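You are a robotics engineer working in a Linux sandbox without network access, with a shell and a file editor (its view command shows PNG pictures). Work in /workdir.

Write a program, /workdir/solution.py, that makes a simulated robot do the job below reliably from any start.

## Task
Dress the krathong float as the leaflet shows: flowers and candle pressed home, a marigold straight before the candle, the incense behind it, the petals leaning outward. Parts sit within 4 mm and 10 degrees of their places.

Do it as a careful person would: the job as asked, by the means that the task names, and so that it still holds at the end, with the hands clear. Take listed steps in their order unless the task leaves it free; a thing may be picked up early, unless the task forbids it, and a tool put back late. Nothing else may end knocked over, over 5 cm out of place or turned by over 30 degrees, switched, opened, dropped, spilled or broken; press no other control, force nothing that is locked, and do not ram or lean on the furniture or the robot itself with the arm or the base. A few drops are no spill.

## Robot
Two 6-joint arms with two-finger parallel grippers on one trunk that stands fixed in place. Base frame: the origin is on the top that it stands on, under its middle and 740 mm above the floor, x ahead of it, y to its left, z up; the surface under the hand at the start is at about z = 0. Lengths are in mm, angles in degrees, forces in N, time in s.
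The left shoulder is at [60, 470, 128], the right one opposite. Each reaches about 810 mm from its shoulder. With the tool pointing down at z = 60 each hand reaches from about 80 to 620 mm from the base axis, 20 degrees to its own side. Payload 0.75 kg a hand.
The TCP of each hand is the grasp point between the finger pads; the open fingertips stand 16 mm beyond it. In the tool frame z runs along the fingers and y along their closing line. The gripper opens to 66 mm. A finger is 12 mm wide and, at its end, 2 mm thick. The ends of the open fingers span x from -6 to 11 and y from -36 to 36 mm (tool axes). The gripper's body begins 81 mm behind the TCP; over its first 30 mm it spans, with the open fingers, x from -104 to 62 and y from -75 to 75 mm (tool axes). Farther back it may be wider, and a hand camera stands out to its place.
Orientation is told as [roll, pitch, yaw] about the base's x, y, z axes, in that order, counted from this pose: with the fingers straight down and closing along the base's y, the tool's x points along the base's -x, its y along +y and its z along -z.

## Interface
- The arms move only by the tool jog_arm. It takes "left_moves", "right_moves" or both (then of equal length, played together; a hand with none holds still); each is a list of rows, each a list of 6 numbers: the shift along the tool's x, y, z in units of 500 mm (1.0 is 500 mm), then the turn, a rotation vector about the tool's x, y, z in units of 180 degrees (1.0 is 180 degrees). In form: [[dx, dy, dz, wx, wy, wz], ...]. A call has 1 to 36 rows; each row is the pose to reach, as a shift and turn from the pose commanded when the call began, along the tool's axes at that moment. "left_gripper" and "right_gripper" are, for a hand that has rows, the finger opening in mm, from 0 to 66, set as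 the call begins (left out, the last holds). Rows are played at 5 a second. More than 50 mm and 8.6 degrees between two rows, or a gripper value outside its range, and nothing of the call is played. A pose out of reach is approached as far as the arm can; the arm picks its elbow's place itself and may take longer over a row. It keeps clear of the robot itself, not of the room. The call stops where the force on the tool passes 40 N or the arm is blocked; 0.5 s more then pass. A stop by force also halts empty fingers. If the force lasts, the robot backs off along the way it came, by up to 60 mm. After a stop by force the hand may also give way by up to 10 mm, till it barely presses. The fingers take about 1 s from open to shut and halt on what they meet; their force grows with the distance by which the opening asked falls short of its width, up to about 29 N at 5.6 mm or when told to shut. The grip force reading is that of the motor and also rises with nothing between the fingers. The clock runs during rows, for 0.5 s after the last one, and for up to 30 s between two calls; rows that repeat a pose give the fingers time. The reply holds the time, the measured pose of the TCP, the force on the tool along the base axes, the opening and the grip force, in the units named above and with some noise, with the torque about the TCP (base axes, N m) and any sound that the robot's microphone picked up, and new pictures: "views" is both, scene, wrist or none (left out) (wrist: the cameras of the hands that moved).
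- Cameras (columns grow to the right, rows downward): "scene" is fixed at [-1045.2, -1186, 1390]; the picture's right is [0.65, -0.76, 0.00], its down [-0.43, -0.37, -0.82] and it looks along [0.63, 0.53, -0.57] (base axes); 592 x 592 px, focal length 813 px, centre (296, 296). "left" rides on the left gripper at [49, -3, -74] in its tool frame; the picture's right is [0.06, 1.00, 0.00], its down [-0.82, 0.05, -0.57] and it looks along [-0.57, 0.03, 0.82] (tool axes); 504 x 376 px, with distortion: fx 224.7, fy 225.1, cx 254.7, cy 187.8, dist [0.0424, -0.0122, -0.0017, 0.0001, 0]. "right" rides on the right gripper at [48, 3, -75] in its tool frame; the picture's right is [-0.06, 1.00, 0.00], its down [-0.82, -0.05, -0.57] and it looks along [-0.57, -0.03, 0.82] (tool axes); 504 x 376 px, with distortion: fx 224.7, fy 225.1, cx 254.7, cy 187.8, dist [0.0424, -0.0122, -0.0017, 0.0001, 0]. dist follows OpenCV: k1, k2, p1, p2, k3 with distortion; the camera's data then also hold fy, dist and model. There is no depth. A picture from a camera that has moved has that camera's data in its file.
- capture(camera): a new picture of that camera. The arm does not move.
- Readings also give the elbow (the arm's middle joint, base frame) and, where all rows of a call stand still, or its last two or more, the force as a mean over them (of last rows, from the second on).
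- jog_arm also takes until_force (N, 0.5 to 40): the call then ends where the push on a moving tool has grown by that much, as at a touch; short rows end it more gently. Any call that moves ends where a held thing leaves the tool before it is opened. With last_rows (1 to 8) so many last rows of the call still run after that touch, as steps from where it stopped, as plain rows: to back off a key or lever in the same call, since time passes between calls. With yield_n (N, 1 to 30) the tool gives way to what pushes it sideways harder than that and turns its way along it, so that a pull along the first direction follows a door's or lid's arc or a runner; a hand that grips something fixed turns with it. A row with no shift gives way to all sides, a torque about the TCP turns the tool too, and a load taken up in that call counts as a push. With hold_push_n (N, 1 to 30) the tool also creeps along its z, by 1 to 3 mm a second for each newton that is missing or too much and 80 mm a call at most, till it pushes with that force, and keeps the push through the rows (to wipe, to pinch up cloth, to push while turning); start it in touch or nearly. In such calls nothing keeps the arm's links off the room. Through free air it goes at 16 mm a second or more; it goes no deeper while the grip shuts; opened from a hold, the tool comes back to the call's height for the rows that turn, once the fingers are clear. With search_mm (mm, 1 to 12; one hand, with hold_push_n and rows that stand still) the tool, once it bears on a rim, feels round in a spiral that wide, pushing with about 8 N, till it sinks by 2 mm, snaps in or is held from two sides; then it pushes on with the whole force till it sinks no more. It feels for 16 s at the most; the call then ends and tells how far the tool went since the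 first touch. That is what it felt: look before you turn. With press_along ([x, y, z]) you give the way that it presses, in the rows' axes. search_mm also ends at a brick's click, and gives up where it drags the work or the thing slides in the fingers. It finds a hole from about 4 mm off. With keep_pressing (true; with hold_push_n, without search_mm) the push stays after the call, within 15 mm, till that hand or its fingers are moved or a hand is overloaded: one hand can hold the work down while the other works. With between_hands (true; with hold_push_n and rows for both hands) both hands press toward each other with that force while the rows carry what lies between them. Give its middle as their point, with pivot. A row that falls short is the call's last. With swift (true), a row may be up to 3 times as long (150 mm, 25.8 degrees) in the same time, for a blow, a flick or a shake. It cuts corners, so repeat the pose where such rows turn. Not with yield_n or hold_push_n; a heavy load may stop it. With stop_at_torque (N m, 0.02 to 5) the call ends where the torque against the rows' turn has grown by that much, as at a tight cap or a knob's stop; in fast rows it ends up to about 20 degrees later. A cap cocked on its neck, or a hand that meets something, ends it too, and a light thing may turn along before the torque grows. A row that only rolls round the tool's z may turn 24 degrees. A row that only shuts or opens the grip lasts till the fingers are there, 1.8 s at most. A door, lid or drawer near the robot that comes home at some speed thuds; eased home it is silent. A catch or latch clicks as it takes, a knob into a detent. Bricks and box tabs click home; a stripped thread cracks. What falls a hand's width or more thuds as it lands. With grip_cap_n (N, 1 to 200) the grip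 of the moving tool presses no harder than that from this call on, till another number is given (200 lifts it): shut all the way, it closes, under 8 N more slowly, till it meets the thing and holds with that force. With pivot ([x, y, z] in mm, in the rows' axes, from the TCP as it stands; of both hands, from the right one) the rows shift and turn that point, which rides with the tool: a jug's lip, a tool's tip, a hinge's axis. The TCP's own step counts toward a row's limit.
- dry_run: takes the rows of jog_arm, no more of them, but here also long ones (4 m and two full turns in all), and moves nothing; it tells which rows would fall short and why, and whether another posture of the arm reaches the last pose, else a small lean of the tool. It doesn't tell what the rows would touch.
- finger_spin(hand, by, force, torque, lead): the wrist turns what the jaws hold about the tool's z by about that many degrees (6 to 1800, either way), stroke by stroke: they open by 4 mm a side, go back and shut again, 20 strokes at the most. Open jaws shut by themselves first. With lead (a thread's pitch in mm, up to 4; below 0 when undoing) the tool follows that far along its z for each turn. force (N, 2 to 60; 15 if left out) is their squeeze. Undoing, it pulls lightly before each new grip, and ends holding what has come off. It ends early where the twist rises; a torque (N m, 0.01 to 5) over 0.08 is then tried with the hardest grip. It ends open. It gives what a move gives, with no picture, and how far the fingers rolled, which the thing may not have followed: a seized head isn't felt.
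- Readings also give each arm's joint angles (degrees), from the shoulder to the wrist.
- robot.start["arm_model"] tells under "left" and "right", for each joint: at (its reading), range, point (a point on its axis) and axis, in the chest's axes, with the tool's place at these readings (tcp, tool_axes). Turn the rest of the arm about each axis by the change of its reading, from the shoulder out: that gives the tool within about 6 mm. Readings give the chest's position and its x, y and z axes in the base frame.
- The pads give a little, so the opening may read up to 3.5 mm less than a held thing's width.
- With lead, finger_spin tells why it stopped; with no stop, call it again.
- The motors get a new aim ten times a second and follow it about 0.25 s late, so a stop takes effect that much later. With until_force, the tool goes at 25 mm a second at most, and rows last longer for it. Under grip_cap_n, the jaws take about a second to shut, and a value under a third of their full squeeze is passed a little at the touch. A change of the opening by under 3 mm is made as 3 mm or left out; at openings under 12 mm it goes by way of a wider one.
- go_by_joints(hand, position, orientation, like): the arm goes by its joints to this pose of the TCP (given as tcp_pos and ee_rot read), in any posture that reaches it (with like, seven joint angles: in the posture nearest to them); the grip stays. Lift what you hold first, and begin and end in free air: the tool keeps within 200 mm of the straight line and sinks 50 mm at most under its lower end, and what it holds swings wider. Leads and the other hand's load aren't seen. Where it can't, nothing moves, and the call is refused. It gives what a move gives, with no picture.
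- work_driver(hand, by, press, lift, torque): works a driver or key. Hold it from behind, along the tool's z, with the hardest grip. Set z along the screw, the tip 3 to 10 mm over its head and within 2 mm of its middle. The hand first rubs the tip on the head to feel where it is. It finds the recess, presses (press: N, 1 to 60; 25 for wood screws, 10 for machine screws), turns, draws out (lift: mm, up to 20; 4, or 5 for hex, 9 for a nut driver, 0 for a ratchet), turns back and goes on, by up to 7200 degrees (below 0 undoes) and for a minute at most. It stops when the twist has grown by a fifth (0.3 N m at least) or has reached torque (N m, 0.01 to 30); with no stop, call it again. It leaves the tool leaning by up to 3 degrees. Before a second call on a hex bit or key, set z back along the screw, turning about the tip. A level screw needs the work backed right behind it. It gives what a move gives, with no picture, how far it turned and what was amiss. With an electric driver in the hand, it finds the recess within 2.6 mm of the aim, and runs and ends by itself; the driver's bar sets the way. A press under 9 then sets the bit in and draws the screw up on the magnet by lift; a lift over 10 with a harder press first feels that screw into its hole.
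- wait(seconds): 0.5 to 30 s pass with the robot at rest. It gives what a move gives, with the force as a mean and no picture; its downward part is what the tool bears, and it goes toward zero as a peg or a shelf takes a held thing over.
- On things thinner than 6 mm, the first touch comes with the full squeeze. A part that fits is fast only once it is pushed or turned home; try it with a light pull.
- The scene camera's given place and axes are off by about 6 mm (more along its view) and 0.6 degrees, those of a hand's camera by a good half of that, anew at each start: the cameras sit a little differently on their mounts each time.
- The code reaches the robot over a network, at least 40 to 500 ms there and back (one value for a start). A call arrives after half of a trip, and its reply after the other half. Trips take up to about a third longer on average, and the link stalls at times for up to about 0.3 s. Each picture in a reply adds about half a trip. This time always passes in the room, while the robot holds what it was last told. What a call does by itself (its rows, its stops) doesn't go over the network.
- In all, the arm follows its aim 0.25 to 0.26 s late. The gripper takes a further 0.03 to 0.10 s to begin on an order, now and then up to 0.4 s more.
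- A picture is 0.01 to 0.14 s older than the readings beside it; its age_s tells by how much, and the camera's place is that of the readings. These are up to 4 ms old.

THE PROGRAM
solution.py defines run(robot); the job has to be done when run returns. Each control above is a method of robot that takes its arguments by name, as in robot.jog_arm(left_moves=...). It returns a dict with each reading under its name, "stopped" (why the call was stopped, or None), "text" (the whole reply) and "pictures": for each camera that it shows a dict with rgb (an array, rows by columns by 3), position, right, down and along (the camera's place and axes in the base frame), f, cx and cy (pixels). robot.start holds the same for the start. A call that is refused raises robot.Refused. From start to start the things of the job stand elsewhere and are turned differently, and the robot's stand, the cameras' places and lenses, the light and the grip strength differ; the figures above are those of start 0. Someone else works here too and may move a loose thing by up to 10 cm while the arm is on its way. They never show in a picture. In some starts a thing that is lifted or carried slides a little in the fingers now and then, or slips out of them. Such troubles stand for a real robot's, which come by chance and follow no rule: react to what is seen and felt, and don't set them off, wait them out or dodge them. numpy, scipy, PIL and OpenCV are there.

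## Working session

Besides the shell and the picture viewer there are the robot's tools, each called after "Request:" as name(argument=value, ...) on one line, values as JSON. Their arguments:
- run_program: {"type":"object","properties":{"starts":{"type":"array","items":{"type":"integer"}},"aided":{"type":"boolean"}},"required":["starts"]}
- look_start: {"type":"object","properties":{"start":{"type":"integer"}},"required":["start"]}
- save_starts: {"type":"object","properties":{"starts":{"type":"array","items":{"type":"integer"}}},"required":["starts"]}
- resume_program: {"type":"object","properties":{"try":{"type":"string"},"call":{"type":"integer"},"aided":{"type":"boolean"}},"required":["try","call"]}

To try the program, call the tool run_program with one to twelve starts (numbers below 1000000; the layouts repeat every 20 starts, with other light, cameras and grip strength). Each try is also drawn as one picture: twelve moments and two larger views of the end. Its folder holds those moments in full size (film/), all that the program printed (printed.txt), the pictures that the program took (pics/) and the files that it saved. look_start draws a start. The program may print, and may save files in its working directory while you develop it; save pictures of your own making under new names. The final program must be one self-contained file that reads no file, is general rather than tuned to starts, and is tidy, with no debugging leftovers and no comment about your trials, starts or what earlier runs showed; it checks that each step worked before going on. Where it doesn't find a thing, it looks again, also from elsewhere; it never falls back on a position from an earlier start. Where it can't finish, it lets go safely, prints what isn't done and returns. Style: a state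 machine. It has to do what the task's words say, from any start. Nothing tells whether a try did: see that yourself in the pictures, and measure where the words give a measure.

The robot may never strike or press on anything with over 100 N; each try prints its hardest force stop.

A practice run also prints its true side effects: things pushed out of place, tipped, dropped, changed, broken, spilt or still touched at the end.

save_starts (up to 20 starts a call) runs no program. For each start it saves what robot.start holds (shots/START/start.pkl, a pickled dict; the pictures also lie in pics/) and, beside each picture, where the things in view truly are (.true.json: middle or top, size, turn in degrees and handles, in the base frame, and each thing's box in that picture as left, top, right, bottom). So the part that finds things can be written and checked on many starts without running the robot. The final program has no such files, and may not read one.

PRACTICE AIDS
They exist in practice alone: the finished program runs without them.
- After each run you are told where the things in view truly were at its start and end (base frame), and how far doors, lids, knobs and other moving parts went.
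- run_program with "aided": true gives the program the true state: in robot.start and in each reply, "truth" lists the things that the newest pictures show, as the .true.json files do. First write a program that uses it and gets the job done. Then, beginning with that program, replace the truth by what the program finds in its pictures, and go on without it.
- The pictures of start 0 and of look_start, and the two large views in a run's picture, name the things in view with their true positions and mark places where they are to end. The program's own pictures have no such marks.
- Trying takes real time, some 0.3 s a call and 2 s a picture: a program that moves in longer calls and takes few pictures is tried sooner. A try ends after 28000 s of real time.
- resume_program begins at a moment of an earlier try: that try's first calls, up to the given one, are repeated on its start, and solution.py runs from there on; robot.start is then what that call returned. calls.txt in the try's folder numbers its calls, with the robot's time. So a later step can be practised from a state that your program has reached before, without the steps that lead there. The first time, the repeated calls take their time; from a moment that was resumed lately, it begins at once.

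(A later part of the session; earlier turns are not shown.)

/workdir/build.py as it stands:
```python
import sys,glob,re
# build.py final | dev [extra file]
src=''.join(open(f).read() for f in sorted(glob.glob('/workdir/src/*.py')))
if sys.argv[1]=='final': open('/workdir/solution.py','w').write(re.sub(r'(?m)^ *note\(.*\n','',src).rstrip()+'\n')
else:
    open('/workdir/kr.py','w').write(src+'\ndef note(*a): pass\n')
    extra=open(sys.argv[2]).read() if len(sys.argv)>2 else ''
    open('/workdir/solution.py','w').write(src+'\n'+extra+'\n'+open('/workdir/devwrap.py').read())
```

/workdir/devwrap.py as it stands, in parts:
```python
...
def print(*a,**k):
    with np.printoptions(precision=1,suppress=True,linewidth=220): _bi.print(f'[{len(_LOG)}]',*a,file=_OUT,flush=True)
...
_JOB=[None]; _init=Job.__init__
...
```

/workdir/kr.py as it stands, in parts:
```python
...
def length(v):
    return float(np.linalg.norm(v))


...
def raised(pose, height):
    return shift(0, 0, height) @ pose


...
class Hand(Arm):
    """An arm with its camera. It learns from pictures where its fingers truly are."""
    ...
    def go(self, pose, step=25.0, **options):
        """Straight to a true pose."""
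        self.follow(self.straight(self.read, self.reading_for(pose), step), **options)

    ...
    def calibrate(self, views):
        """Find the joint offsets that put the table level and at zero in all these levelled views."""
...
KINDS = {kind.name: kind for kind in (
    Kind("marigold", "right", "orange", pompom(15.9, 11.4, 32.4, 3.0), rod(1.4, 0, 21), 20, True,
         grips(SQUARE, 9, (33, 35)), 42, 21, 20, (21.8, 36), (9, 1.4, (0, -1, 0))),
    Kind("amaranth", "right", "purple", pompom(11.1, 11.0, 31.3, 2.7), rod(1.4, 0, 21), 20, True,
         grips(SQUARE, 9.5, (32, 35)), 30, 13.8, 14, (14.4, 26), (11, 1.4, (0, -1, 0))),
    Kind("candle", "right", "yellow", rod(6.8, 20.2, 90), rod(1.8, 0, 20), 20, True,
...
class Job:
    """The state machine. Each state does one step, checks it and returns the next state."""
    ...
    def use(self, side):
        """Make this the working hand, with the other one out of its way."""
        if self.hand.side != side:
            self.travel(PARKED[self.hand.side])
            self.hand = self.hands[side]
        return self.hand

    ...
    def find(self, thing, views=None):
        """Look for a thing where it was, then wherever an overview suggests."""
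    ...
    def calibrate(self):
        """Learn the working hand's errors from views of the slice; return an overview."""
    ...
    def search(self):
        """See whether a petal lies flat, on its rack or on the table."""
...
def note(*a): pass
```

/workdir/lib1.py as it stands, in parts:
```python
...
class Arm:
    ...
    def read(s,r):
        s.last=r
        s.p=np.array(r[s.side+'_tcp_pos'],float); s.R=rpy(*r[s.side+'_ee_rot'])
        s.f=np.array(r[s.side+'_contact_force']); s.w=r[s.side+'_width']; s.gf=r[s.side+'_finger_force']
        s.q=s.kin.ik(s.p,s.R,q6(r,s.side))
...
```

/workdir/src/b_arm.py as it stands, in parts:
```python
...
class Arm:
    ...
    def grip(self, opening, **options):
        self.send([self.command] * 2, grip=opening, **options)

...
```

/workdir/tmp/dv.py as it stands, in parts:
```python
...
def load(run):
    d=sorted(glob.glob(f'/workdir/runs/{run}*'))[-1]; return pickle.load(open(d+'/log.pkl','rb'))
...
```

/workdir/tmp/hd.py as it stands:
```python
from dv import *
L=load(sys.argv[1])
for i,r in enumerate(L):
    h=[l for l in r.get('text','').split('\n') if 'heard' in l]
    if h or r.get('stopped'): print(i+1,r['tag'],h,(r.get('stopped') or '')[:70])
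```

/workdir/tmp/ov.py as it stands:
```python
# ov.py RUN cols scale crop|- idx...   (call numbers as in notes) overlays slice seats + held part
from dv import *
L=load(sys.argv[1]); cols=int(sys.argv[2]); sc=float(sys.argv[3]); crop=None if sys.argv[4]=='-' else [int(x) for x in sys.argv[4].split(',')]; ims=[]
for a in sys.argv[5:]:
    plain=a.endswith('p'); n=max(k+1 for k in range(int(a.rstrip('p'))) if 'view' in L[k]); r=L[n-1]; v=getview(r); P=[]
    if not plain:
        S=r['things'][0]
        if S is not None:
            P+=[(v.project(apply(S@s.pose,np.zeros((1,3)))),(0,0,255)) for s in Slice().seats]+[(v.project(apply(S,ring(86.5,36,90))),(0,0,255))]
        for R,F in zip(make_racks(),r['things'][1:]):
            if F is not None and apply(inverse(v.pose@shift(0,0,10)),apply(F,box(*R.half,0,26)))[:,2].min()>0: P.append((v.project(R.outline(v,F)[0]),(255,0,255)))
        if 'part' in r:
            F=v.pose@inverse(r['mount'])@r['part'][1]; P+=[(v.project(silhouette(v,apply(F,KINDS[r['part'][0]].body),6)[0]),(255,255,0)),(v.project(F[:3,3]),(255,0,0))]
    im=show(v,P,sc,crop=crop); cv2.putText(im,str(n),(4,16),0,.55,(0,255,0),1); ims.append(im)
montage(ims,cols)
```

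```bash
cd /workdir && cat src/e_parts.py; cat tmp/sy2.py
```

```text
# ---------------------------------------------------------------- the parts
# A part's origin is the point of its pin or tab, with z up; a petal leans toward its x.

BLADE = shift(0, 0, 18) @ rot_y(10.5)
BLADE_OUTLINE = ((0, 26), (10, 26), (20, 26), (32, 22), (44, 18), (55.5, 9.5), (67, 1))     # height, half width
SLIDES = vec(0, 4, 8, 12, 16)               # how far a petal may have slid out of the fingers,
SLIDE_TOLLS = vec(0, 2, 2, 3, 4.5)          # and how unlikely that is, as a logarithm


def ring(radius, height, count=12):
    angles = np.arange(count) * 2 * np.pi / count
    return np.c_[radius * np.cos(angles), radius * np.sin(angles), np.full(count, height)]


def box(half_x, half_y, low, high):
    return np.array([[x, y, z] for x in (-half_x, half_x) for y in (-half_y, half_y) for z in (low, high)], float)


def rod(radius, low, high):
    return np.vstack([ring(radius, z) for z in np.linspace(low, high, int((high - low) / 5) + 2)])


def pompom(radius, half_height, middle, squareness):
    """A flower head: something between a ball and a cube."""
    sphere = np.vstack([ring(np.cos(a), np.sin(a), 24) for a in np.radians(np.arange(-80, 81, 20))])
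    sphere /= np.linalg.norm(sphere, squareness, axis=1, keepdims=True)
    return sphere * vec(radius, radius, half_height) + vec(0, 0, middle)


def blade():
    return apply(BLADE, [[x, y * width, z] for z, width in BLADE_OUTLINE
                         for x in (-2, 2.3) for y in (-1, -0.5, 0, 0.5, 1)])


def grips(yaws, reach, *choices, frame=np.eye(4)):
    """Tolls and tool poses for a part: each choice is a height on it and a lean, the best one first.

    The part lies this far along the fingers.
    """
    return [(0.3 * rank, frame @ hand_pose(height * UP, yaw, lean) @ shift(-1, 0, -reach))
            for rank, (height, lean) in enumerate(choices) for yaw in yaws]


@dataclass
class Kind:
    name: str
    side: str               # the hand that sets it
    colour: str
    body: np.ndarray        # points all over what shows of it when it stands
    stem: np.ndarray        # and over its pin or tab
    depth: float            # how deep it stands in its rack and in the slice
    snaps: bool
    grips: list             # tolls and tool poses in which to take it when it stands
    opening: float          # to go round it and to let it go
    shut: float             # the opening asked to hold it; flowers and petals would be crushed by less
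    squeeze: float          # the grip's greatest force
    widths: tuple           # the least and the greatest opening that reads when it is held
    pin: tuple = ()         # where its pin shows above the point, its radius, and the colour weights that find it

    @property
    def core(self):
        """Points well inside its outline."""
        return 0.75 * self.body + 0.25 * self.body.mean(axis=0)


SQUARE, ROUND = range(0, 360, 90), range(0, 360, 12)
KINDS = {kind.name: kind for kind in (
    Kind("marigold", "right", "orange", pompom(15.9, 11.4, 32.4, 3.0), rod(1.4, 0, 21), 20, True,
         grips(SQUARE, 9, (33, 35)), 42, 21, 20, (21.8, 36), (9, 1.4, (0, -1, 0))),
    Kind("amaranth", "right", "purple", pompom(11.1, 11.0, 31.3, 2.7), rod(1.4, 0, 21), 20, True,
         grips(SQUARE, 9.5, (32, 35)), 30, 13.8, 14, (14.4, 26), (11, 1.4, (0, -1, 0))),
    Kind("candle", "right", "yellow", rod(6.8, 20.2, 90), rod(1.8, 0, 20), 20, True,
         grips(ROUND, 2, (68, 32)), 26, 0, 20, (9, 16), (10, 1.8, (0, -1, 0))),
    Kind("incense", "right", "wood", rod(2.45, 45, 140), rod(1.5, 0, 45), 22, False,
         grips(ROUND, 3, (88, 28), (106, 22), (131, 14)), 15, 0, 28, (1.8, 7), (30, 1.5, (1, -1, 0))),
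    Kind("petal", "left", "green", blade(), box(1.3, 10, 0, 18), 18, False,
         grips((-90, 90), 0, (44, 0), (44, 12), (44, 24), (44, -12), frame=BLADE @ shift(0.45, 0, 0)),
         26, 1.5, 20, (3, 9)))}


class Part:
    """A part on a pin, placed relative to whatever holds it: a rack, a hand, the slice or the table."""

    spread = vec(2, 0.8, 0.7, 1.5, 2.5, 0.5)        # how far it may have moved in the fingers

    def __init__(self, kind, holder, local):
        self.kind, self.holder, self.local = KINDS[kind], holder, local
        self.rack, self.place = holder, local       # where it belongs until it is set
        self.taken = self.gripped = None        # how it sat in the hand at first, and when that was last sure
        self.doubts = 0         # how often it was not found in its place
        self.tried = []         # the grips that have been tried on it

    @property
    def pose(self):
        return self.holder.pose @ self.local

    def backed(self, grip, distance):
        """A tool pose on the part, drawn back along the part's length."""
        return shift(self.pose[:3, 2] * distance) @ grip

    def hover(self, grip):
        """Where the hand stops to look before it goes to a grip, with the fingertips above the part."""
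        extra = max(self.kind.body[:, 2].max() - grip[2, 3] - 27, 0) * bool(self.kind.pin)
        pose = self.pose @ grip
        return self.backed(shift(unit(pose[:3, 0] * vec(1, 1, 0)) * extra / 2) @ pose, 55 + extra)

    def squared(self, local):
        """The turn by which closing fingers lay the part in their middle plane."""
        return np.cross(local[:3, 2], unit(local[:3, 2] * vec(1, 0, 1)))

    def taken_by(self, hand, spot):
        """Pass into a hand whose fingers meet at this spot."""
        local = inverse(hand.pose) @ self.pose
        spot = apply(local, spot)
        self.holder, self.local = hand, nudge(local, np.r_[0, -spot[1], 0, np.degrees(self.squared(local))], spot)
        self.taken = self.gripped = self.local
        return self

    def match(self, view, pose, reach):
        return weighted(trace(view, *silhouette(view, apply(pose, self.kind.body), 3.0), self.kind.colour, reach), 0.12)

    def shown(self, view):
        """The share of the part that has its colour in the view, of what the fingers leave to see.

        A part that does not snap in may lean a little in its seat.
        """
        leans = [0.0] if self.kind.snaps else np.linspace(-4.5, 4.5, 7)
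        points = np.array([apply(nudge(self.pose, vec(0, 0, 0, x, y, 0), apply(self.pose, 10 * UP)), self.kind.core)
                           for x in leans for y in leans])
        free = view.shows(view.project(points)) * (1 - view.share("black", points))
        return float(((view.share(self.kind.colour, points) * free).sum(axis=1) / np.maximum(free.sum(axis=1), 5)).max())

    def stands(self, view):
        """Whether the part shows in its place to the hand that has just let go of it."""
        return self.shown(view) > 0.4

    def axes(self, view):
        """The axes along which spread is told."""
        return rot_z(heading(view.pose[:, 2]))

    def match_held(self, view, pose, reach):
        return self.match(view, pose, reach)

    def ends(self, view, pose, frame):
        """Rows like those of trace for the marks that tell where the part's point is, and how far it has slid."""
        point = trace_pin(view, pose, *self.kind.pin)
        return None if point is None else pin_down(np.zeros((1, 3)), [point], 6.0), 0.0

    def slid(self, distance):
        """The part's pose if it has slid this far out along the fingers."""
        return self.holder.pose @ shift(0, 0, distance) @ self.gripped

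    def track_in_hand(self, view):
        """Find how the part sits between the fingers, starting from how it was gripped."""
        frame = shift(self.holder.pose[:3, 3]) @ self.axes(view)
        fit = Fit(view, self.pose, lambda pose, reach: self.match_held(view, pose, reach), self.spread, (14, 6, 3),
                  frame)
        ends, slide = self.ends(view, fit.pose, frame)
        if ends is not None:
            def match(pose, reach):
                return np.vstack([self.match_held(view, pose, reach), np.c_[apply(pose, ends[:, :3]), ends[:, 3:]]])
            fit = Fit(view, self.slid(slide), match, self.spread, (20, 6, 3), frame)
        note('in hand', fit.change, 'slide', slide, fit.count, len(fit.misses), ends is not None and fit.misses[-len(ends):])
        if length((fit.change / self.spread)) < 6:
            self.local = inverse(self.holder.pose) @ fit.pose

    def bumped(self, error):
        """The point has met something, and was this much higher than it seemed."""
        self.local = self.gripped = inverse(self.holder.pose) @ raised(self.pose, error)


class Petal(Part):
    """A petal is held by its faces, so the hand's camera sees only the strip of its near edge."""

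    spread = vec(0.4, 1.2, 1.6, 1.5, 0.8, 0.6)
    votes = 0       # for the side to which a loose petal is taken to bend

    def claim(self, views, place):
        """How well the petal is accounted for elsewhere than lying at this place."""
        if self.holder is not self.rack or self.doubts > 1:
            return 0.0
        return min(self.shown(view) for view in views) + min(length((self.pose[:3, 3] - place)[:2]), 60) / 100

    def locate(self, view, spread, width=52.0):
        """Find a petal, squeezed to this width and bent either way, by its outline; tell whether that fits."""
        bodies = [body * vec(1, width / 52, 1) for body in (self.kind.body, self.kind.stem)]
        points, steps = apply(self.pose, np.vstack(bodies)), np.linspace(-2, 2, 9) * spread[1]
        moves = sorted((view.pose[:3, :3] @ vec(x, y, 0) for x in steps for y in steps), key=length)
        guess = shift(max(moves, key=lambda move: view.share("green", points + move).mean() - length(move) / 300))
        guess = guess @ self.pose

        def match(pose, reach):
            return weighted(np.vstack([trace(view, *silhouette(view, apply(pose, body), 3.0), "green", reach, "other")
                                       for body in bodies]), 0.3)
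        fits = [Fit(view, pose, match, spread, (16, 8, 4, 2), guess @ BLADE @ shift(0, 0, 25))
                for pose in (guess, guess @ BLADE @ rot_z(180) @ inverse(BLADE))]
        expected = len(silhouette(view, apply(guess, bodies[0]), 3.0)[0])
        note('locate', [fit.count for fit in fits], expected, self.votes, (guess - self.pose)[:3, 3], fits[0].change)
        if max(fit.count for fit in fits) < 0.6 * expected:
            return False
        self.votes += fits[0].count - fits[1].count
        self.local, self.votes = inverse(self.holder.pose) @ fits[self.votes < 0].pose, abs(self.votes)
        return True

    def stands(self, view):
        beyond = apply(self.pose @ BLADE, [[11, y, z] for y in (-15, 0, 15) for z in (25, 35, 45)])
        note('beyond', float(view.share("green", beyond).mean()))
        return super().stands(view) and view.share("green", beyond).mean() < 0.5

    def backed(self, grip, distance):
        return shift((self.pose @ BLADE)[:3, 2] * distance) @ grip

    def squared(self, local):
        face = (local @ BLADE)[:3, 0]
        return np.cross(face, vec(0, np.sign(face[1]), 0))

    def axes(self, view):
        return shift(-(self.pose @ BLADE)[:3, 3]) @ self.pose @ BLADE

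    def edge(self, view, pose, *corners):
        """Corners of the outline on the camera's side, in the part's frame."""
        near = np.sign(apply(inverse(pose), view.pose[:3, 3])[1])
        return apply(BLADE, [[0, near * BLADE_OUTLINE[k][1], BLADE_OUTLINE[k][0]] for k in corners])

    def match_held(self, view, pose, reach):
        low, high = apply(pose, self.edge(view, pose, 2, 4))
        middle, rows = low + (high - low) * np.linspace(0.08, 0.62, 14)[:, None], []
        across = unit(view.project(high) - view.project(low))[::-1] * vec(1, -1)
        for face in np.outer((-2, 2), (pose @ BLADE)[:3, 0]):
            outward = np.sign(across @ (view.project(low + face) - view.project(low)))
            rows.append(trace_rise(view, middle + face, outward * across, min(reach, 6) / 2 + 0.5))
        return weighted(np.vstack(rows), 0.5)

    def bumped(self, error):
        super().bumped(error)
        self.spread = vec(0.4, 1.0, 1.5, 5.0, 0.8, 0.6)

    def ends(self, view, pose, frame):
        """The strip has three marks: the apex, the widest point, where it turns pale, and the base."""
        marks = self.edge(view, pose, 6, 2, 0)
        marks[0, 1] *= -1
        apex, widest, _ = view.project(apply(pose, marks))
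        down = unit(widest - apex)

        def distances(pose):
            return (view.project(apply(pose, marks)) - apex) @ down
        expected = np.array([distances(self.slid(slide)) for slide in SLIDES])
        scatter = np.array([distances(frame @ nudge(np.eye(4), move) @ inverse(frame) @ self.slid(0)) - expected[0]
                            for move in np.diag(self.spread)[1:4]])
        steps = colour_steps(view, apex, down, 45 - expected[0, 0], expected[0, 2] + 35)
        found, noise, slide = read_marks(steps, expected, scatter.T @ scatter)
        rows = [[*marks[k], *down, *(apex + distance * down), 1.2 / noise[k] ** 2] for k, distance in found.items()]
        return np.array(rows) if rows else None, slide


def read_marks(steps, expected, covariance):
    """Take colour steps along a petal's strip for its marks, in the likeliest way.

    expected holds the marks' distances after each of SLIDES. Gives the distances of the marks that show, their
    errors and the slide. The two lower marks may merge into one; the strip between the marks is plain.
    """
    upper = [step for step in steps if step[0] < expected[-1, 0] + 25] + [None]
    lower = [step for step in steps if step[0] > expected[-1, 1] - 30] + [None]
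    best = (-np.inf, {}, None, 0.0)
    for apex, widest, base in itertools.product(upper, lower, lower):
        if not (widest or base) or widest and base and not 0 <= base[0] - widest[0] < 22:
            continue
        found = {k: step[0] for k, step in enumerate((apex, widest, base)) if step}
        noise, used = vec(0.8, 0.5, 2.5 if base is widest else 0.65), {apex, widest, base} - {None}
        passed = [strength for distance, strength in set(steps) - used
                  if found.get(0, expected[-1, 0] + 10) < distance < max(found.values())]
        evidence = (sum(min(np.log(strength / 0.3), 2.6) for _, strength in used) + 1.7 * (base is widest)
                    - np.log(np.maximum(passed, 1)).sum())
        spread = (covariance + np.diag(noise ** 2))[np.ix_([*found], [*found])]
        misses = [*found.values()] - expected[:, [*found]]
        merits = (1.5 * evidence - np.log(np.linalg.det(spread / 25)) / 2 - SLIDE_TOLLS
                  - 5 * np.log1p((misses @ np.linalg.inv(spread) * misses).sum(axis=1) / 7))
        if merits.max() > best[0]:
            best = (merits.max(), found, noise, np.average(SLIDES, weights=np.exp(merits - merits.max())))
    return best[1:]

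# sy2.py RUN step: perturb the prior of the slice and count wrong accepts
from sy import *
import importlib
rng=np.random.default_rng(0)
class H2(H):
    trim=np.zeros(6)
    def level(s,view,pose): return flat(pose[0,3],pose[1,3],heading(pose[:,0]))
def score(f): return float((f.rows[:,7]*(np.abs(f.misses)<1.3)).sum())
tot=[]
for d in sorted(glob.glob(f'/workdir/runs/{sys.argv[1]}*')):
    L=pickle.load(open(d+'/log.pkl','rb')); T={int(m[1]):[float(x) for x in (m[2]+' '+m[3]).split()] for m in re.finditer(r'(?m)^\[(\d+)\] slice \[(.*?)\] (\S+)',open(d+'/notes.txt').read())}; out=[]
    for n in sorted(T)[::int(sys.argv[2])]:
        r=L[n-1]; t=[t for t in r.get('truth',[]) if 'slice' in t['name']]
        if 'view' not in r or r['things'][0] is None or not t or n<60: continue
        if abs(wrap(T[n][2]-t[0]['yaw']))>3: continue
        for dy,dp in ((0,0),(9,6),(18,18),(35,8),(10,80)):
            v,h,S=setup(r); h.__class__=H2; a=rng.uniform(0,6.3)
            S.pose=flat(T[n][0]+dp*np.cos(a),T[n][1]+dp*np.sin(a),T[n][2]+dy*rng.choice([-1,1]))
            ok=S.track(h,v); e=wrap(heading(S.pose[:,0])-T[n][2]); tot.append((dy,ok,abs(e),'look_at' in r['tag']))
            if ok and abs(e)>2.5: out.append(f'{n}({sum(r["filled"])}):{dy}>{e:.0f}')
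    print(d.split('/')[-1],' '.join(out)[:300],flush=True)
A=np.array(tot,float)
for dy in (0,9,18,35,10):
    B=A[A[:,0]==dy]; k=B[:,1]>0; print(dy,len(B),'refused',int((~k).sum()),'of good views',int((~k&(B[:,3]>0)).sum()),int(B[:,3].sum()),'off>1',int((B[k,2]>1).sum()),'off>2.5',int((B[k,2]>2.5).sum()),'off>20',int((B[k,2]>20).sum()))
```

```bash
cd /workdir/tmp && cat sy.py | head -30; python ov.py 043_start80 3 1.3 - 388p 396p 416p 422p 425p 429p && echo ok; grep -n "def plan_edge_grip" -A26 ../src/g_plan.py; grep -n "def grip" -A22 ../src/b_arm.py
```

```text
# sy.py RUN : per view with slice tracked, the head inlier ratio and what a yaw multi-start finds
from dv import *
import re,glob
class H:
    def __init__(s,v,r): s.p=v.pose@inverse(r['mount'])
    def true(s,read): return s.p
def setup(r):
    v=getview(r); v.doubt=r['doubt']; v.read=None; h=H(v,r); S=Slice(); S.pose=r['things'][0]
    v.cover=[apply(h.p,(FINGER+vec(0,r['width']/2,0))*vec(1,s,1)) for s in (-1,1)]
    if 'part' in r: v.cover+=[apply(h.p@r['part'][1],b) for b in (KINDS[r['part'][0]].body,KINDS[r['part'][0]].stem)]
    for s,f in zip(S.seats,r['filled']):
        if f: s.part=(Petal if s.kind=='petal' else Part)(s.kind,S,s.home)
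    return v,h,S
def ratio(f):
    k=f.rows[:,7]==HEAD_WEIGHT; return int((np.abs(f.misses[k])<1.3).sum()),int(k.sum())
if __name__=='__main__':
  for d in sorted(glob.glob(f'/workdir/runs/{sys.argv[1]}*')):
    L=pickle.load(open(d+'/log.pkl','rb')); ns=sorted({int(m[1]) for m in re.finditer(r'(?m)^\[(\d+)\] slice ',open(d+'/notes.txt').read())}); out=[]; rs=[]
    for n in ns:
        r=L[n-1]
        if 'view' not in r or r['things'][0] is None or sum(r['filled'])<4: continue
        v,h,S=setup(r); f=S.fit(h,v,S.pose,3.0,(6,3,2)); a,b=ratio(f)
        if not S.agrees(v,f): continue
        rs.append(a/max(b,1))
        if a<0.55*b: out.append(f'{n}:{a}/{b}')
    print(d.split('/')[-1],len(rs),np.percentile(rs,[1,5,25,50]).round(2).tolist(),' '.join(out),flush=True)
(978, 1965, 3)
ok
204:    def plan_edge_grip(self, hand, petal):
205-        """The cost, a level frame on a lying petal, and the tool's pose in it with the fingertips at its edges."""
206-        blade, obstacles = petal.pose @ BLADE, self.obstacles([petal, petal.rack])
207-        frame = shift(apply(blade, 10 * UP)[:2].tolist() + [petal.holder.top]) @ rot_z(heading(blade[:, 2]))
208-        grips = [hand_pose(np.zeros(3), yaw) @ shift(-2, 0, -13.7) for yaw in (0, 180)]
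209-        return min(((obstacles.cost(hand, [raised(frame @ grip, 4), raised(frame @ grip, 70)], 66), frame, grip)
210-                    for grip in grips), key=lambda option: option[0])
211-
212-    def plan_rest(self, hand):
213-        """The tool's pose in which the held part lies lowest on a clear spot of the table."""
214-        part, obstacles, options = hand.part, self.obstacles(), []
215-        points = apply(part.local, np.vstack([part.kind.body, part.kind.stem]))
216-        for x in range(180, 441, 65):
217-            for y in np.sign(hand.shoulder[1]) * np.arange(0, 481, 80):
218-                for lean, roll in ((0, 0), (35, 0), (-35, 0), (0, 45), (0, -45)):
219-                    pose = hand_pose(vec(x, y, 0), heading(vec(x, y, 0) - hand.shoulder), lean) @ rot_x(roll)
220-                    pose = raised(pose, 2 - apply(pose, points)[:, 2].min())
221-                    cramped = ramp(obstacles.gaps(pose, 66, part)[:-1].min(), 60, 0)
222-                    options.append((obstacles.cost(hand, [pose, raised(pose, 40)], 66) + 3 * cramped
223-                                    + apply(pose, points)[:, 2].mean() / 20, pose))
224-        return min(options, key=lambda option: option[0])[1]
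225-
226-    def plan_push(self, hand, part):
227-        """The cost and the tool's pose on a part for pressing on its top with the fingertips."""
228-        obstacles, options = self.obstacles([part]), []
229-        for yaw in range(0, 360, 20):
230-            for lean in (0, 15, 30):
130:    def grip(self, opening, **options):
131-        self.send([self.command] * 2, grip=opening, **options)
132-
133-    def straight(self, start, goal, step):
134-        """Poses on a straight line; the hand turns the way that its joints allow."""
135-        q0, q1 = self.solve(start), self.solve(goal)
136-        turn = max(length(difference(goal, start)[3:]), abs(q1[5] - q0[5] - q1[0] + q0[0]))
137-        count = int(max(length(goal[:3, 3] - start[:3, 3]) / step, turn / 7.0)) + 1
138-        path = []
139-        for t in np.arange(1, count + 1) / count:
140-            pose = nudge(start, difference(goal, start) * t) if turn < 20 else self.forward(q0 + (q1 - q0) * t)
141-            pose[:3, 3] = start[:3, 3] * (1 - t) + goal[:3, 3] * t
142-            path.append(pose)
143-        return path
144-
145-
```

View /workdir/tmp/a.jpg

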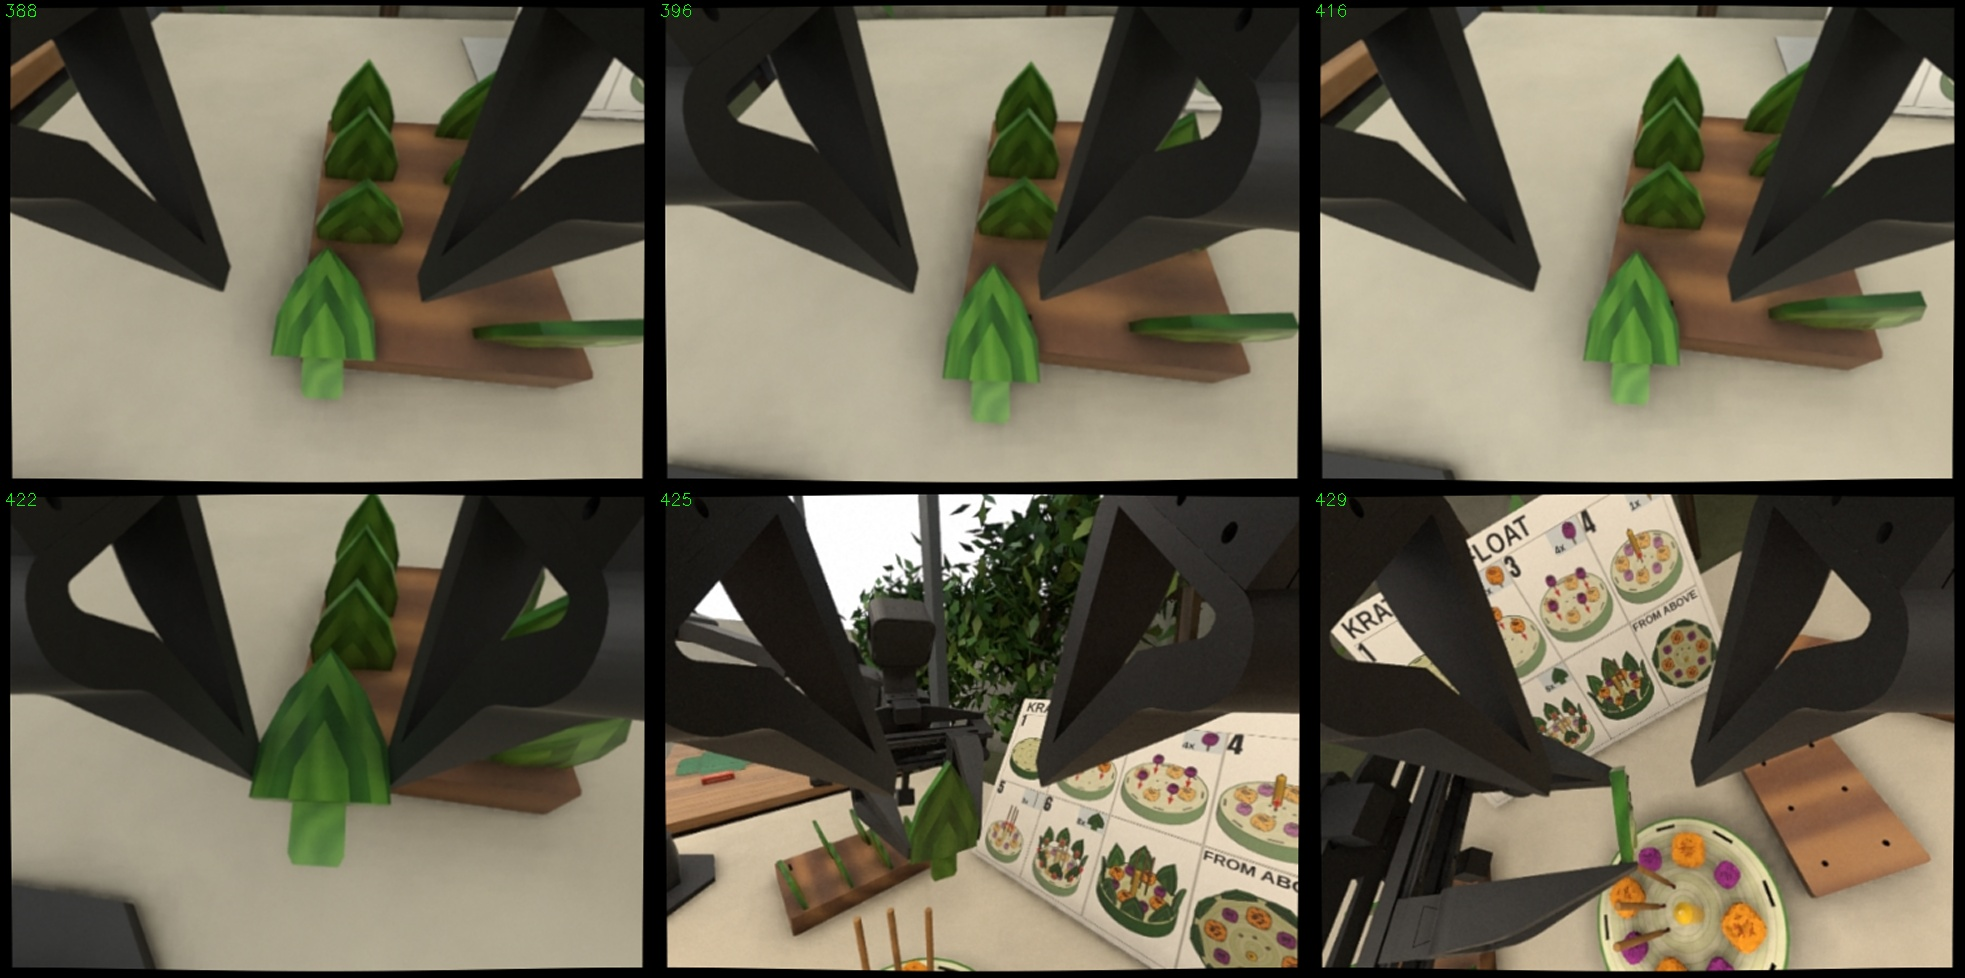

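```bash
cd /workdir/tmp && cat > eg.py <<'E'
from dv import *
import re,glob
for d in sorted(glob.glob('/workdir/runs/'+sys.argv[1]+'*')):
    try: ns=[int(m[1]) for m in re.finditer(r'(?m)^\[(\d+)\] edge width',open(d+'/notes.txt').read())]
    except Exception: continue
    if not ns: continue
    L=pickle.load(open(d+'/log.pkl','rb'))
    for n in ns:
        print(d.split('/')[-1],n,L[n-1]['kw'].get('left_gripper'),L[n-1]['kw'].get('grip_cap_n'),' | '.join(f"{r['left_width']} {r['left_finger_force']}N t{r['clock']-L[n-2]['clock']:.1f}" for r in L[n-2:n+12] if 'left_width' in r and r['call']!='capture')[:190])
E
python eg.py 0; cat ../devwrap.py; ls x_*.py; cat x_miss.py
```

```text
031_start0 67 44.0 6 65.3 0.0N t0.0 | 48.6 4.1N t2.6 | 44.8 3.5N t4.4 | 44.8 3.9N t11.4 | 45.1 3.5N t16.0 | 44.8 4.0N t19.1 | 45.1 2.9N t21.9 | 45.1 3.5N t25.0 | 44.8 3.3N t28.1
032_start0 64 45.0 7 65.9 0.0N t0.0 | 46.4 5.1N t2.3 | 45.6 3.0N t4.3
032_start19 65 45.0 7 65.9 0.2N t0.0 | 46.4 4.9N t2.0 | 45.7 2.8N t4.0
033_start0 64 45.0 7 65.9 0.1N t0.0 | 47.5 4.3N t2.0 | 45.6 3.0N t4.4 | 45.6 2.7N t11.1 | 45.6 3.0N t14.7 | 45.6 3.0N t17.8 | 45.6 3.3N t18.9 | 45.6 2.3N t20.8 | 45.6 2.7N t21.6 | 51.3 6.5N t24.5
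033_start19 65 45.0 7 65.9 0.2N t0.0 | 46.1 4.4N t2.0 | 45.7 3.2N t4.2 | 45.7 2.6N t9.8 | 45.7 2.9N t13.3 | 45.7 2.4N t16.5 | 45.7 2.6N t17.6 | 45.7 2.8N t19.6 | 45.7 3.5N t20.4 | 51.1 8.5N t23.3
034_start0 378 45.0 7 65.9 0.0N t0.0 | 47.0 6.2N t2.2 | 45.6 3.7N t4.6 | 45.6 3.0N t11.3 | 45.6 2.6N t14.9 | 45.6 2.2N t17.9 | 45.6 2.7N t19.0 | 45.6 2.3N t20.9 | 45.6 2.9N t21.7 | 51.3 7.1N t24.6
034_start19 406 45.0 7 65.9 0.0N t0.0 | 47.2 4.6N t2.0 | 45.0 0.1N t3.6 | 45.0 0.1N t4.6 | 45.0 0.0N t6.2 | 45.0 0.1N t12.3 | 45.0 0.1N t15.5 | 45.0 0.0N t18.8 | 45.0 0.0N t22.2
034_start19 640 45.0 7 65.9 0.0N t0.0 | 45.0 2.2N t2.2 | 45.0 1.7N t3.5 | 45.0 1.9N t4.5 | 45.0 2.2N t6.1 | 45.0 2.2N t11.6 | 45.0 2.4N t15.2 | 45.0 2.6N t18.1 | 45.0 2.6N t19.3 | 45.0 2.0N t21.2
036_start0 409 42.5 8 65.3 0.1N t0.0 | 48.3 5.0N t2.0 | 44.0 4.5N t4.4 | 44.0 4.9N t11.3 | 44.0 5.3N t14.9 | 44.0 4.7N t18.0 | 44.0 4.7N t19.1 | 44.0 4.7N t21.0 | 44.0 4.7N t21.7 | 50.8 9.8N t24.6
036_start19 412 42.5 8 65.9 0.0N t0.0 | 47.2 5.0N t2.0 | 44.3 5.7N t4.2 | 44.3 5.6N t9.7 | 43.9 5.8N t13.4 | 44.3 5.4N t16.3 | 44.3 6.0N t17.5 | 44.3 5.2N t19.4 | 44.3 5.6N t20.2 | 51.1 10.8N t23.3
038_start69 841 42.5 8 65.1 0.0N t0.0 | 46.6 3.6N t2.4 | 43.3 3.5N t4.8 | 43.3 3.8N t13.4 | 43.3 4.4N t15.0 | 43.3 4.4N t18.8 | 43.3 4.0N t22.4 | 43.3 4.2N t24.1 | 43.3 4.0N t26.6 | 43.3 4.0N t27.5
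038_start69 999 42.5 8 65.9 0.0N t0.0 | 45.1 5.6N t2.6 | 42.9 4.0N t5.0 | 42.9 4.0N t13.4 | 42.9 4.5N t15.0 | 42.9 4.4N t18.8 | 42.9 4.1N t22.6 | 42.9 4.2N t24.2 | 42.9 4.6N t26.7 | 42.9 4.3N t27.9
043_start79 390 42.5 8 66.0 0.1N t0.0 | 46.7 6.9N t2.6 | 44.4 4.5N t5.0 | 44.4 4.7N t10.9 | 44.4 4.4N t14.7 | 44.4 5.0N t18.1 | 44.4 4.6N t19.6 | 44.4 4.6N t21.9 | 44.4 4.5N t22.9 | 50.6 10.5N t26.3
043_start80 392 42.5 8 65.6 0.1N t0.0 | 47.4 4.8N t2.0 | 42.2 0.1N t4.2 | 42.2 0.0N t5.3 | 42.2 0.0N t6.9 | 42.2 0.1N t10.4 | 42.2 0.1N t13.7 | 42.2 0.1N t17.1 | 42.2 0.0N t22.7
043_start80 420 42.5 8 65.3 0.0N t0.0 | 43.2 3.3N t2.8 | 42.8 2.1N t5.3 | 42.8 1.6N t12.4 | 42.8 1.9N t16.0 | 42.8 1.4N t19.2 | 42.8 2.0N t20.5 | 42.8 2.2N t22.6 | 42.8 2.1N t23.4 | 46.9 10.3N t26.6
# ---- development recorder
import pickle as _pk, traceback as _tb, sys as _sys, builtins as _bi, time as _time
_OUT=open('notes.txt','w'); _LOG=[]
def print(*a,**k):
    with np.printoptions(precision=1,suppress=True,linewidth=220): _bi.print(f'[{len(_LOG)}]',*a,file=_OUT,flush=True)
def note(*a):
    if globals().get("QUIET"): return
    if len(a)==1 and isinstance(a[0],View):
        h=_sys._getframe(1).f_locals['self']; e=_LOG[-1]; e['view']=a[0].pose.copy(); e['white']=h.white; e['mount']=h.mount.copy(); e['doubt']=a[0].doubt; e['width']=h.width
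        if h.part: e['part']=(h.part.kind.name,h.part.local.copy()); e['gripped']=copy.copy(h.part.gripped)
        j=_JOB[0]
        e['things']=[None if t.pose is None else t.pose.copy() for t in (j.slice,*j.bench.racks)]; e['filled']=[x.part is not None for x in j.slice.seats]
        e['racked']=[isinstance(p.holder,Rack) for p in j.bench.parts[:20]]; e['seat']=j.seat and j.slice.seats.index(j.seat)
        return
    print(*[round(x,2) if isinstance(x,float) else '' if isinstance(x,View) else x for x in a])
_JOB=[None]; _init=Job.__init__
def _keep(self,robot): _JOB[0]=self; _init(self,robot)
Job.__init__=_keep
class _Rec:
    def __init__(s,r):
        s.r=r; s.Refused=r.Refused; s.start=dict(r.start)
        if 'arm_model' not in s.start: s.start['arm_model']=_pk.load(open('/workdir/shots/10/start.pkl','rb'))['arm_model']
    def __getattr__(s,n):
        def f(**kw):
            r=getattr(s.r,n)(**kw); fr=_sys._getframe(1); names=[]
            while fr and len(names)<12: names.append(fr.f_code.co_name); fr=fr.f_back
            names=[x for x in names if x not in('send','follow','play','look','run','<module>','_run_code','_run_module_code','run_path','_run_module_as_main')]
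            d=dict(r); d.update(call=n,kw=kw,tag='<'.join(names[:3]),cpu=_time.process_time()); _LOG.append(d); return r
        return f
_run=run
def run(robot):
    rec=_Rec(robot)
    try: _run(rec)
    except Exception: print(_tb.format_exc())
    finally:
        _pk.dump(_LOG,open('log.pkl','wb')); _pk.dump(rec.start,open('start.pkl','wb'))
        _OUT.flush(); _bi.print(''.join(open('notes.txt').readlines()[-2:])[-160:])
_give=Job.give_up
def give_up(self):
    note('GIVEUP',self.kind and self.kind.name)
    if self.hand.part or len(self.surveyed)<2 or globals().get('STRICT'): return _give(self)
    self.slice.seats.remove(self.bench.open_seats(self.hand,self.kind)[0]); self.effort=0; self.seat=None
    return self.choose
Job.give_up=give_up
x_miss.py
x_stress.py
_choose=Job.choose
def choose(self):
    if not hasattr(self,'cut'):
        self.cut=1
        for k in ('marigold','amaranth','candle','petal'): KINDS.pop(k+'_',None)
        self.slice.all=self.slice.seats
    if all(s.part for s in self.slice.seats if s.kind=='incense'): return self.finish
    self.kind=KINDS['incense']
    if length((self.slice.pose[:3, 3] - self.hand.shoulder)[:2]) > REACH_LIMITS['right'] and not self.drags: return self.draw_slice
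    return self.pick
Job.choose=choose
AIM_OFF=(4,)*5+(0,0,0.5,0.9,0,1.2,1.4,0,1.7,2.0,0.7,2.4)
def survey(self):
    self.use('left'); self.use('right'); views=self.calibrate()
    for rack in self.bench.racks[:2]: self.find(rack,views)
    self.surveyed=['left','right']; return self.choose
Job.survey=survey
```

```bash
cd /workdir/tmp && cat > pg.py <<'E'
from dv import *
import re,glob
for d in sorted(glob.glob('/workdir/runs/'+sys.argv[1]+'*')):
    L=pickle.load(open(d+'/log.pkl','rb')); out=[]; cur=None
    for i,r in enumerate(L):
        if r['call']=='capture': continue
        for s in ('left','right'):
            g=r['kw'].get(s+'_gripper')
            if g is not None and abs(g-KINDS['petal'].shut)<.01 and cur is None: cur=[s,i+1,[],[],[]]
            elif cur and cur[0]==s and g is not None and g>5:
                out.append(f"{cur[1]}:{cur[2][0]}/{min(cur[2])} {max(cur[3]):.0f}N F{max(cur[4]):.0f}"); cur=None
        if cur: s=cur[0]; cur[2].append(r[s+'_width']); cur[3].append(r[s+'_finger_force']); cur[4].append(length(np.array(r[s+'_contact_force'])))
    print(d.split('/')[-1][4:],' | '.join(out))
E
python pg.py 043; python hd.py 043_start80 | tail -30 | cut -c1-200
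```

```text
start72 399:4.7/4.7 20N F14 | 422:4.7/4.7 20N F7 | 446:4.7/4.7 19N F13 | 470:4.7/4.7 19N F7 | 492:4.7/4.7 20N F10 | 515:4.7/4.7 18N F6 | 537:4.7/4.7 19N F12 | 560:4.7/4.7 20N F10
start73 459:4.8/4.8 18N F10 | 483:4.8/4.8 17N F5 | 505:4.8/4.8 18N F7 | 526:4.8/4.8 18N F13 | 551:4.8/4.8 17N F8 | 573:4.8/4.8 18N F15 | 599:4.8/4.8 18N F5 | 623:4.8/4.8 16N F10
start74 485:4.7/4.7 18N F10 | 506:4.7/4.7 17N F6 | 528:4.7/4.7 18N F12 | 566:4.7/4.7 18N F9 | 590:4.7/4.7 18N F8 | 613:4.7/4.7 18N F12 | 635:4.7/4.7 18N F10 | 672:4.7/4.7 18N F12
start75 391:4.8/4.8 18N F9 | 413:4.8/4.8 18N F10 | 436:5.1/4.8 18N F10 | 459:5.1/5.1 17N F9 | 484:5.1/5.1 17N F10 | 506:4.8/4.8 18N F13 | 530:5.1/5.1 17N F9 | 564:4.8/4.8 18N F13
start76 
start77 386:4.8/4.8 19N F6 | 407:4.8/4.5 20N F12 | 430:4.8/4.5 19N F8 | 452:4.8/4.8 18N F10 | 477:4.8/4.5 20N F12 | 500:4.5/4.5 19N F13 | 524:4.8/4.8 18N F9 | 546:5.0/4.8 18N F13
start78 371:4.8/4.8 18N F9 | 396:4.8/4.8 19N F9 | 417:4.8/4.8 19N F7 | 441:4.8/4.8 19N F6 | 463:4.8/4.8 20N F6 | 485:4.8/4.8 20N F12 | 508:4.8/4.8 18N F11 | 543:4.8/4.8 18N F10
start79 402:5.1/4.6 20N F13 | 452:4.8/4.8 19N F11 | 484:4.8/4.6 20N F7 | 505:4.8/4.6 20N F10 | 530:4.8/4.6 19N F9 | 551:4.8/4.8 18N F6 | 574:5.1/4.6 20N F9 | 598:4.8/4.8 18N F11
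start80 432:4.8/4.6 19N F16 | 486:4.8/4.8 18N F11 | 508:4.8/4.6 20N F6 | 530:4.8/4.8 18N F6 | 552:4.8/4.6 20N F6 | 575:4.6/4.4 21N F10 | 598:4.6/4.6 19N F6 | 619:4.9/4.6 20N F11
start82 374:4.9/4.9 18N F7 | 396:4.9/4.9 18N F9 | 420:4.9/4.9 18N F7 | 445:4.9/4.9 18N F9 | 468:4.9/4.9 18N F8 | 492:4.9/4.9 18N F13 | 514:4.9/4.9 17N F10 | 537:4.9/4.9 17N F16
start89 404:4.5/4.5 19N F5 | 427:4.8/4.5 20N F8 | 450:4.8/4.8 18N F7 | 472:4.8/4.8 18N F9 | 496:4.8/4.8 18N F7 | 518:4.8/4.8 18N F9 | 541:4.8/4.5 19N F11 | 563:5.0/4.8 18N F11
start90 380:5.0/5.0 18N F13 | 410:4.8/4.8 20N F9 | 432:5.0/4.8 18N F7 | 455:5.0/5.0 17N F9 | 477:5.0/5.0 17N F8 | 503:5.0/5.0 18N F8 | 527:5.0/5.0 18N F7 | 552:5.0/4.8 18N F9
80 bear<push<press ['heard: snap'] 
108 bear<push<press ['heard: snap'] 
134 bear<push<press ['heard: snap'] 
163 bear<push<press ['heard: snap'] 
186 bear<push<press ['heard: snap'] 
207 bear<push<press ['heard: snap'] 
231 bear<push<press ['heard: snap'] 
253 bear<push<press ['heard: snap'] 
277 bear<push<press ['heard: snap'] 
393 go<take_up [] stopped in row 6 (left hand): the held thing left the tool; the comman
```

```bash
cd /workdir && cat > tmp/x_edge.py <<'E'
import os,re
_S=int(re.search(r'start(\d+)',os.getcwd())[1]) if 'start' in os.getcwd() else -1
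_V=_S//20%10
def survey(self):
    self.use('left'); views=self.calibrate(); self.find(self.bench.racks[2],views)
    self.surveyed=['left','right']; self.kind=KINDS['petal']; return self.search
Job.survey=survey
def offer(self):
    h=self.hand; note('V',_V,os.getcwd())
    def rep(t):
        r=_LOG[-1]; note(t,r['left_width'],r['left_finger_force'])
    rep('lifted')
    if _V in (1,2,3):
        h.grip((0,39,36,32)[_V],grip_cap_n=8); h.grip((0,39,36,32)[_V]); rep('harder')
    if _V==4:
        h.go(raised(h.pose,-15),6); h.grip(66); self.robot.wait(seconds=1); return None
    if _V==5:
        for k in range(3): self.robot.wait(seconds=30); rep('wait')
    h.go(self.back,6); h.grip(66); h.go(raised(h.pose,50),10); return None
Job.offer=offer
_lean=Hand.lean_on
def lean_on(self,*a,**k):
    _JOB[0].back=raised(self.pose,2); return _lean(self,*a,**k)
Hand.lean_on=lean_on
Job.report=lambda self:None
E
python build.py dev tmp/x_edge.py && grep -n "def lean_on" -A14 src/b_arm.py; grep -n "def send" -A32 src/b_arm.py
```

```text
121:    def lean_on(self, depth):
122-        """Aim the shoulder lower by about this much, to tell a joint that sticks from a touch."""
123-        reach = length((self.read[:3, 3] - self.shoulder)[:2])
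124-        self.play([self.solve(self.command) + vec(0, np.degrees(depth / reach), 0, 0, 0, 0)] * 2)
125-
126-    def relax(self):
127-        """Stop pushing and stay in place."""
128-        self.bear([self.read] * 2, np.zeros(3), np.zeros(3))
129-
130-    def grip(self, opening, **options):
131-        self.send([self.command] * 2, grip=opening, **options)
132-
133-    def straight(self, start, goal, step):
134-        """Poses on a straight line; the hand turns the way that its joints allow."""
135-        q0, q1 = self.solve(start), self.solve(goal)
66:    def send(self, poses, grip=None, **options):
67-        """Play commanded poses as rows and keep track of the command and the joints' friction."""
68-        before, aim_before, self.lags = self.joints, self.solve(self.command), []
69-        steps = [inverse(self.command) @ pose for pose in poses]
70-        options[f"{self.side}_moves"] = [np.r_[s[:3, 3] / 500, rotvec_of(s) / 180].tolist() for s in steps]
71-        if grip is not None:
72-            options[f"{self.side}_gripper"] = float(grip)
73-        self.take(self.robot.jog_arm(**options))
74-        self.snapped |= "snap" in self.reply["text"]
75-        if self.reply["stopped"] or "out of reach" in self.reply["text"]:
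76-            self.command, self.load = self.read.copy(), np.zeros(6)
77-            raise Trouble(f"the {self.side} arm stopped: {self.reply['stopped'] or 'out of reach'}")
78-        self.command = poses[-1]
79-        slip = self.solve(self.command) - aim_before - (self.joints - before)
80-        self.load = np.clip(self.load + slip / PLAY, -1, 1)
81-
82-    def play(self, aims, **options):
83-        """Command these joint angles in turn, in rows and calls of a size that the robot takes."""
84-        poses, last = [], self.command
85-        for goal in map(self.forward, aims):
86-            change = difference(goal, last)
87-            count = int(max(length(change[:3]) / 48, length(change[3:]) / 8.4)) + 1
88-            poses += [nudge(last, change * k / count) for k in range(1, count + 1)]
89-            last = goal
90-        while poses:
91-            count = 1
92-            while count < min(len(poses), 36) and length(difference(poses[count], self.command)[3:]) < 165:
93-                count += 1
94-            self.send(poses[:count], **options)
95-            poses = poses[count:]
96-
97-    def follow(self, path, touching=False, **options):
98-        """Pass through read poses, with each joint's aim led across its friction band."""
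```

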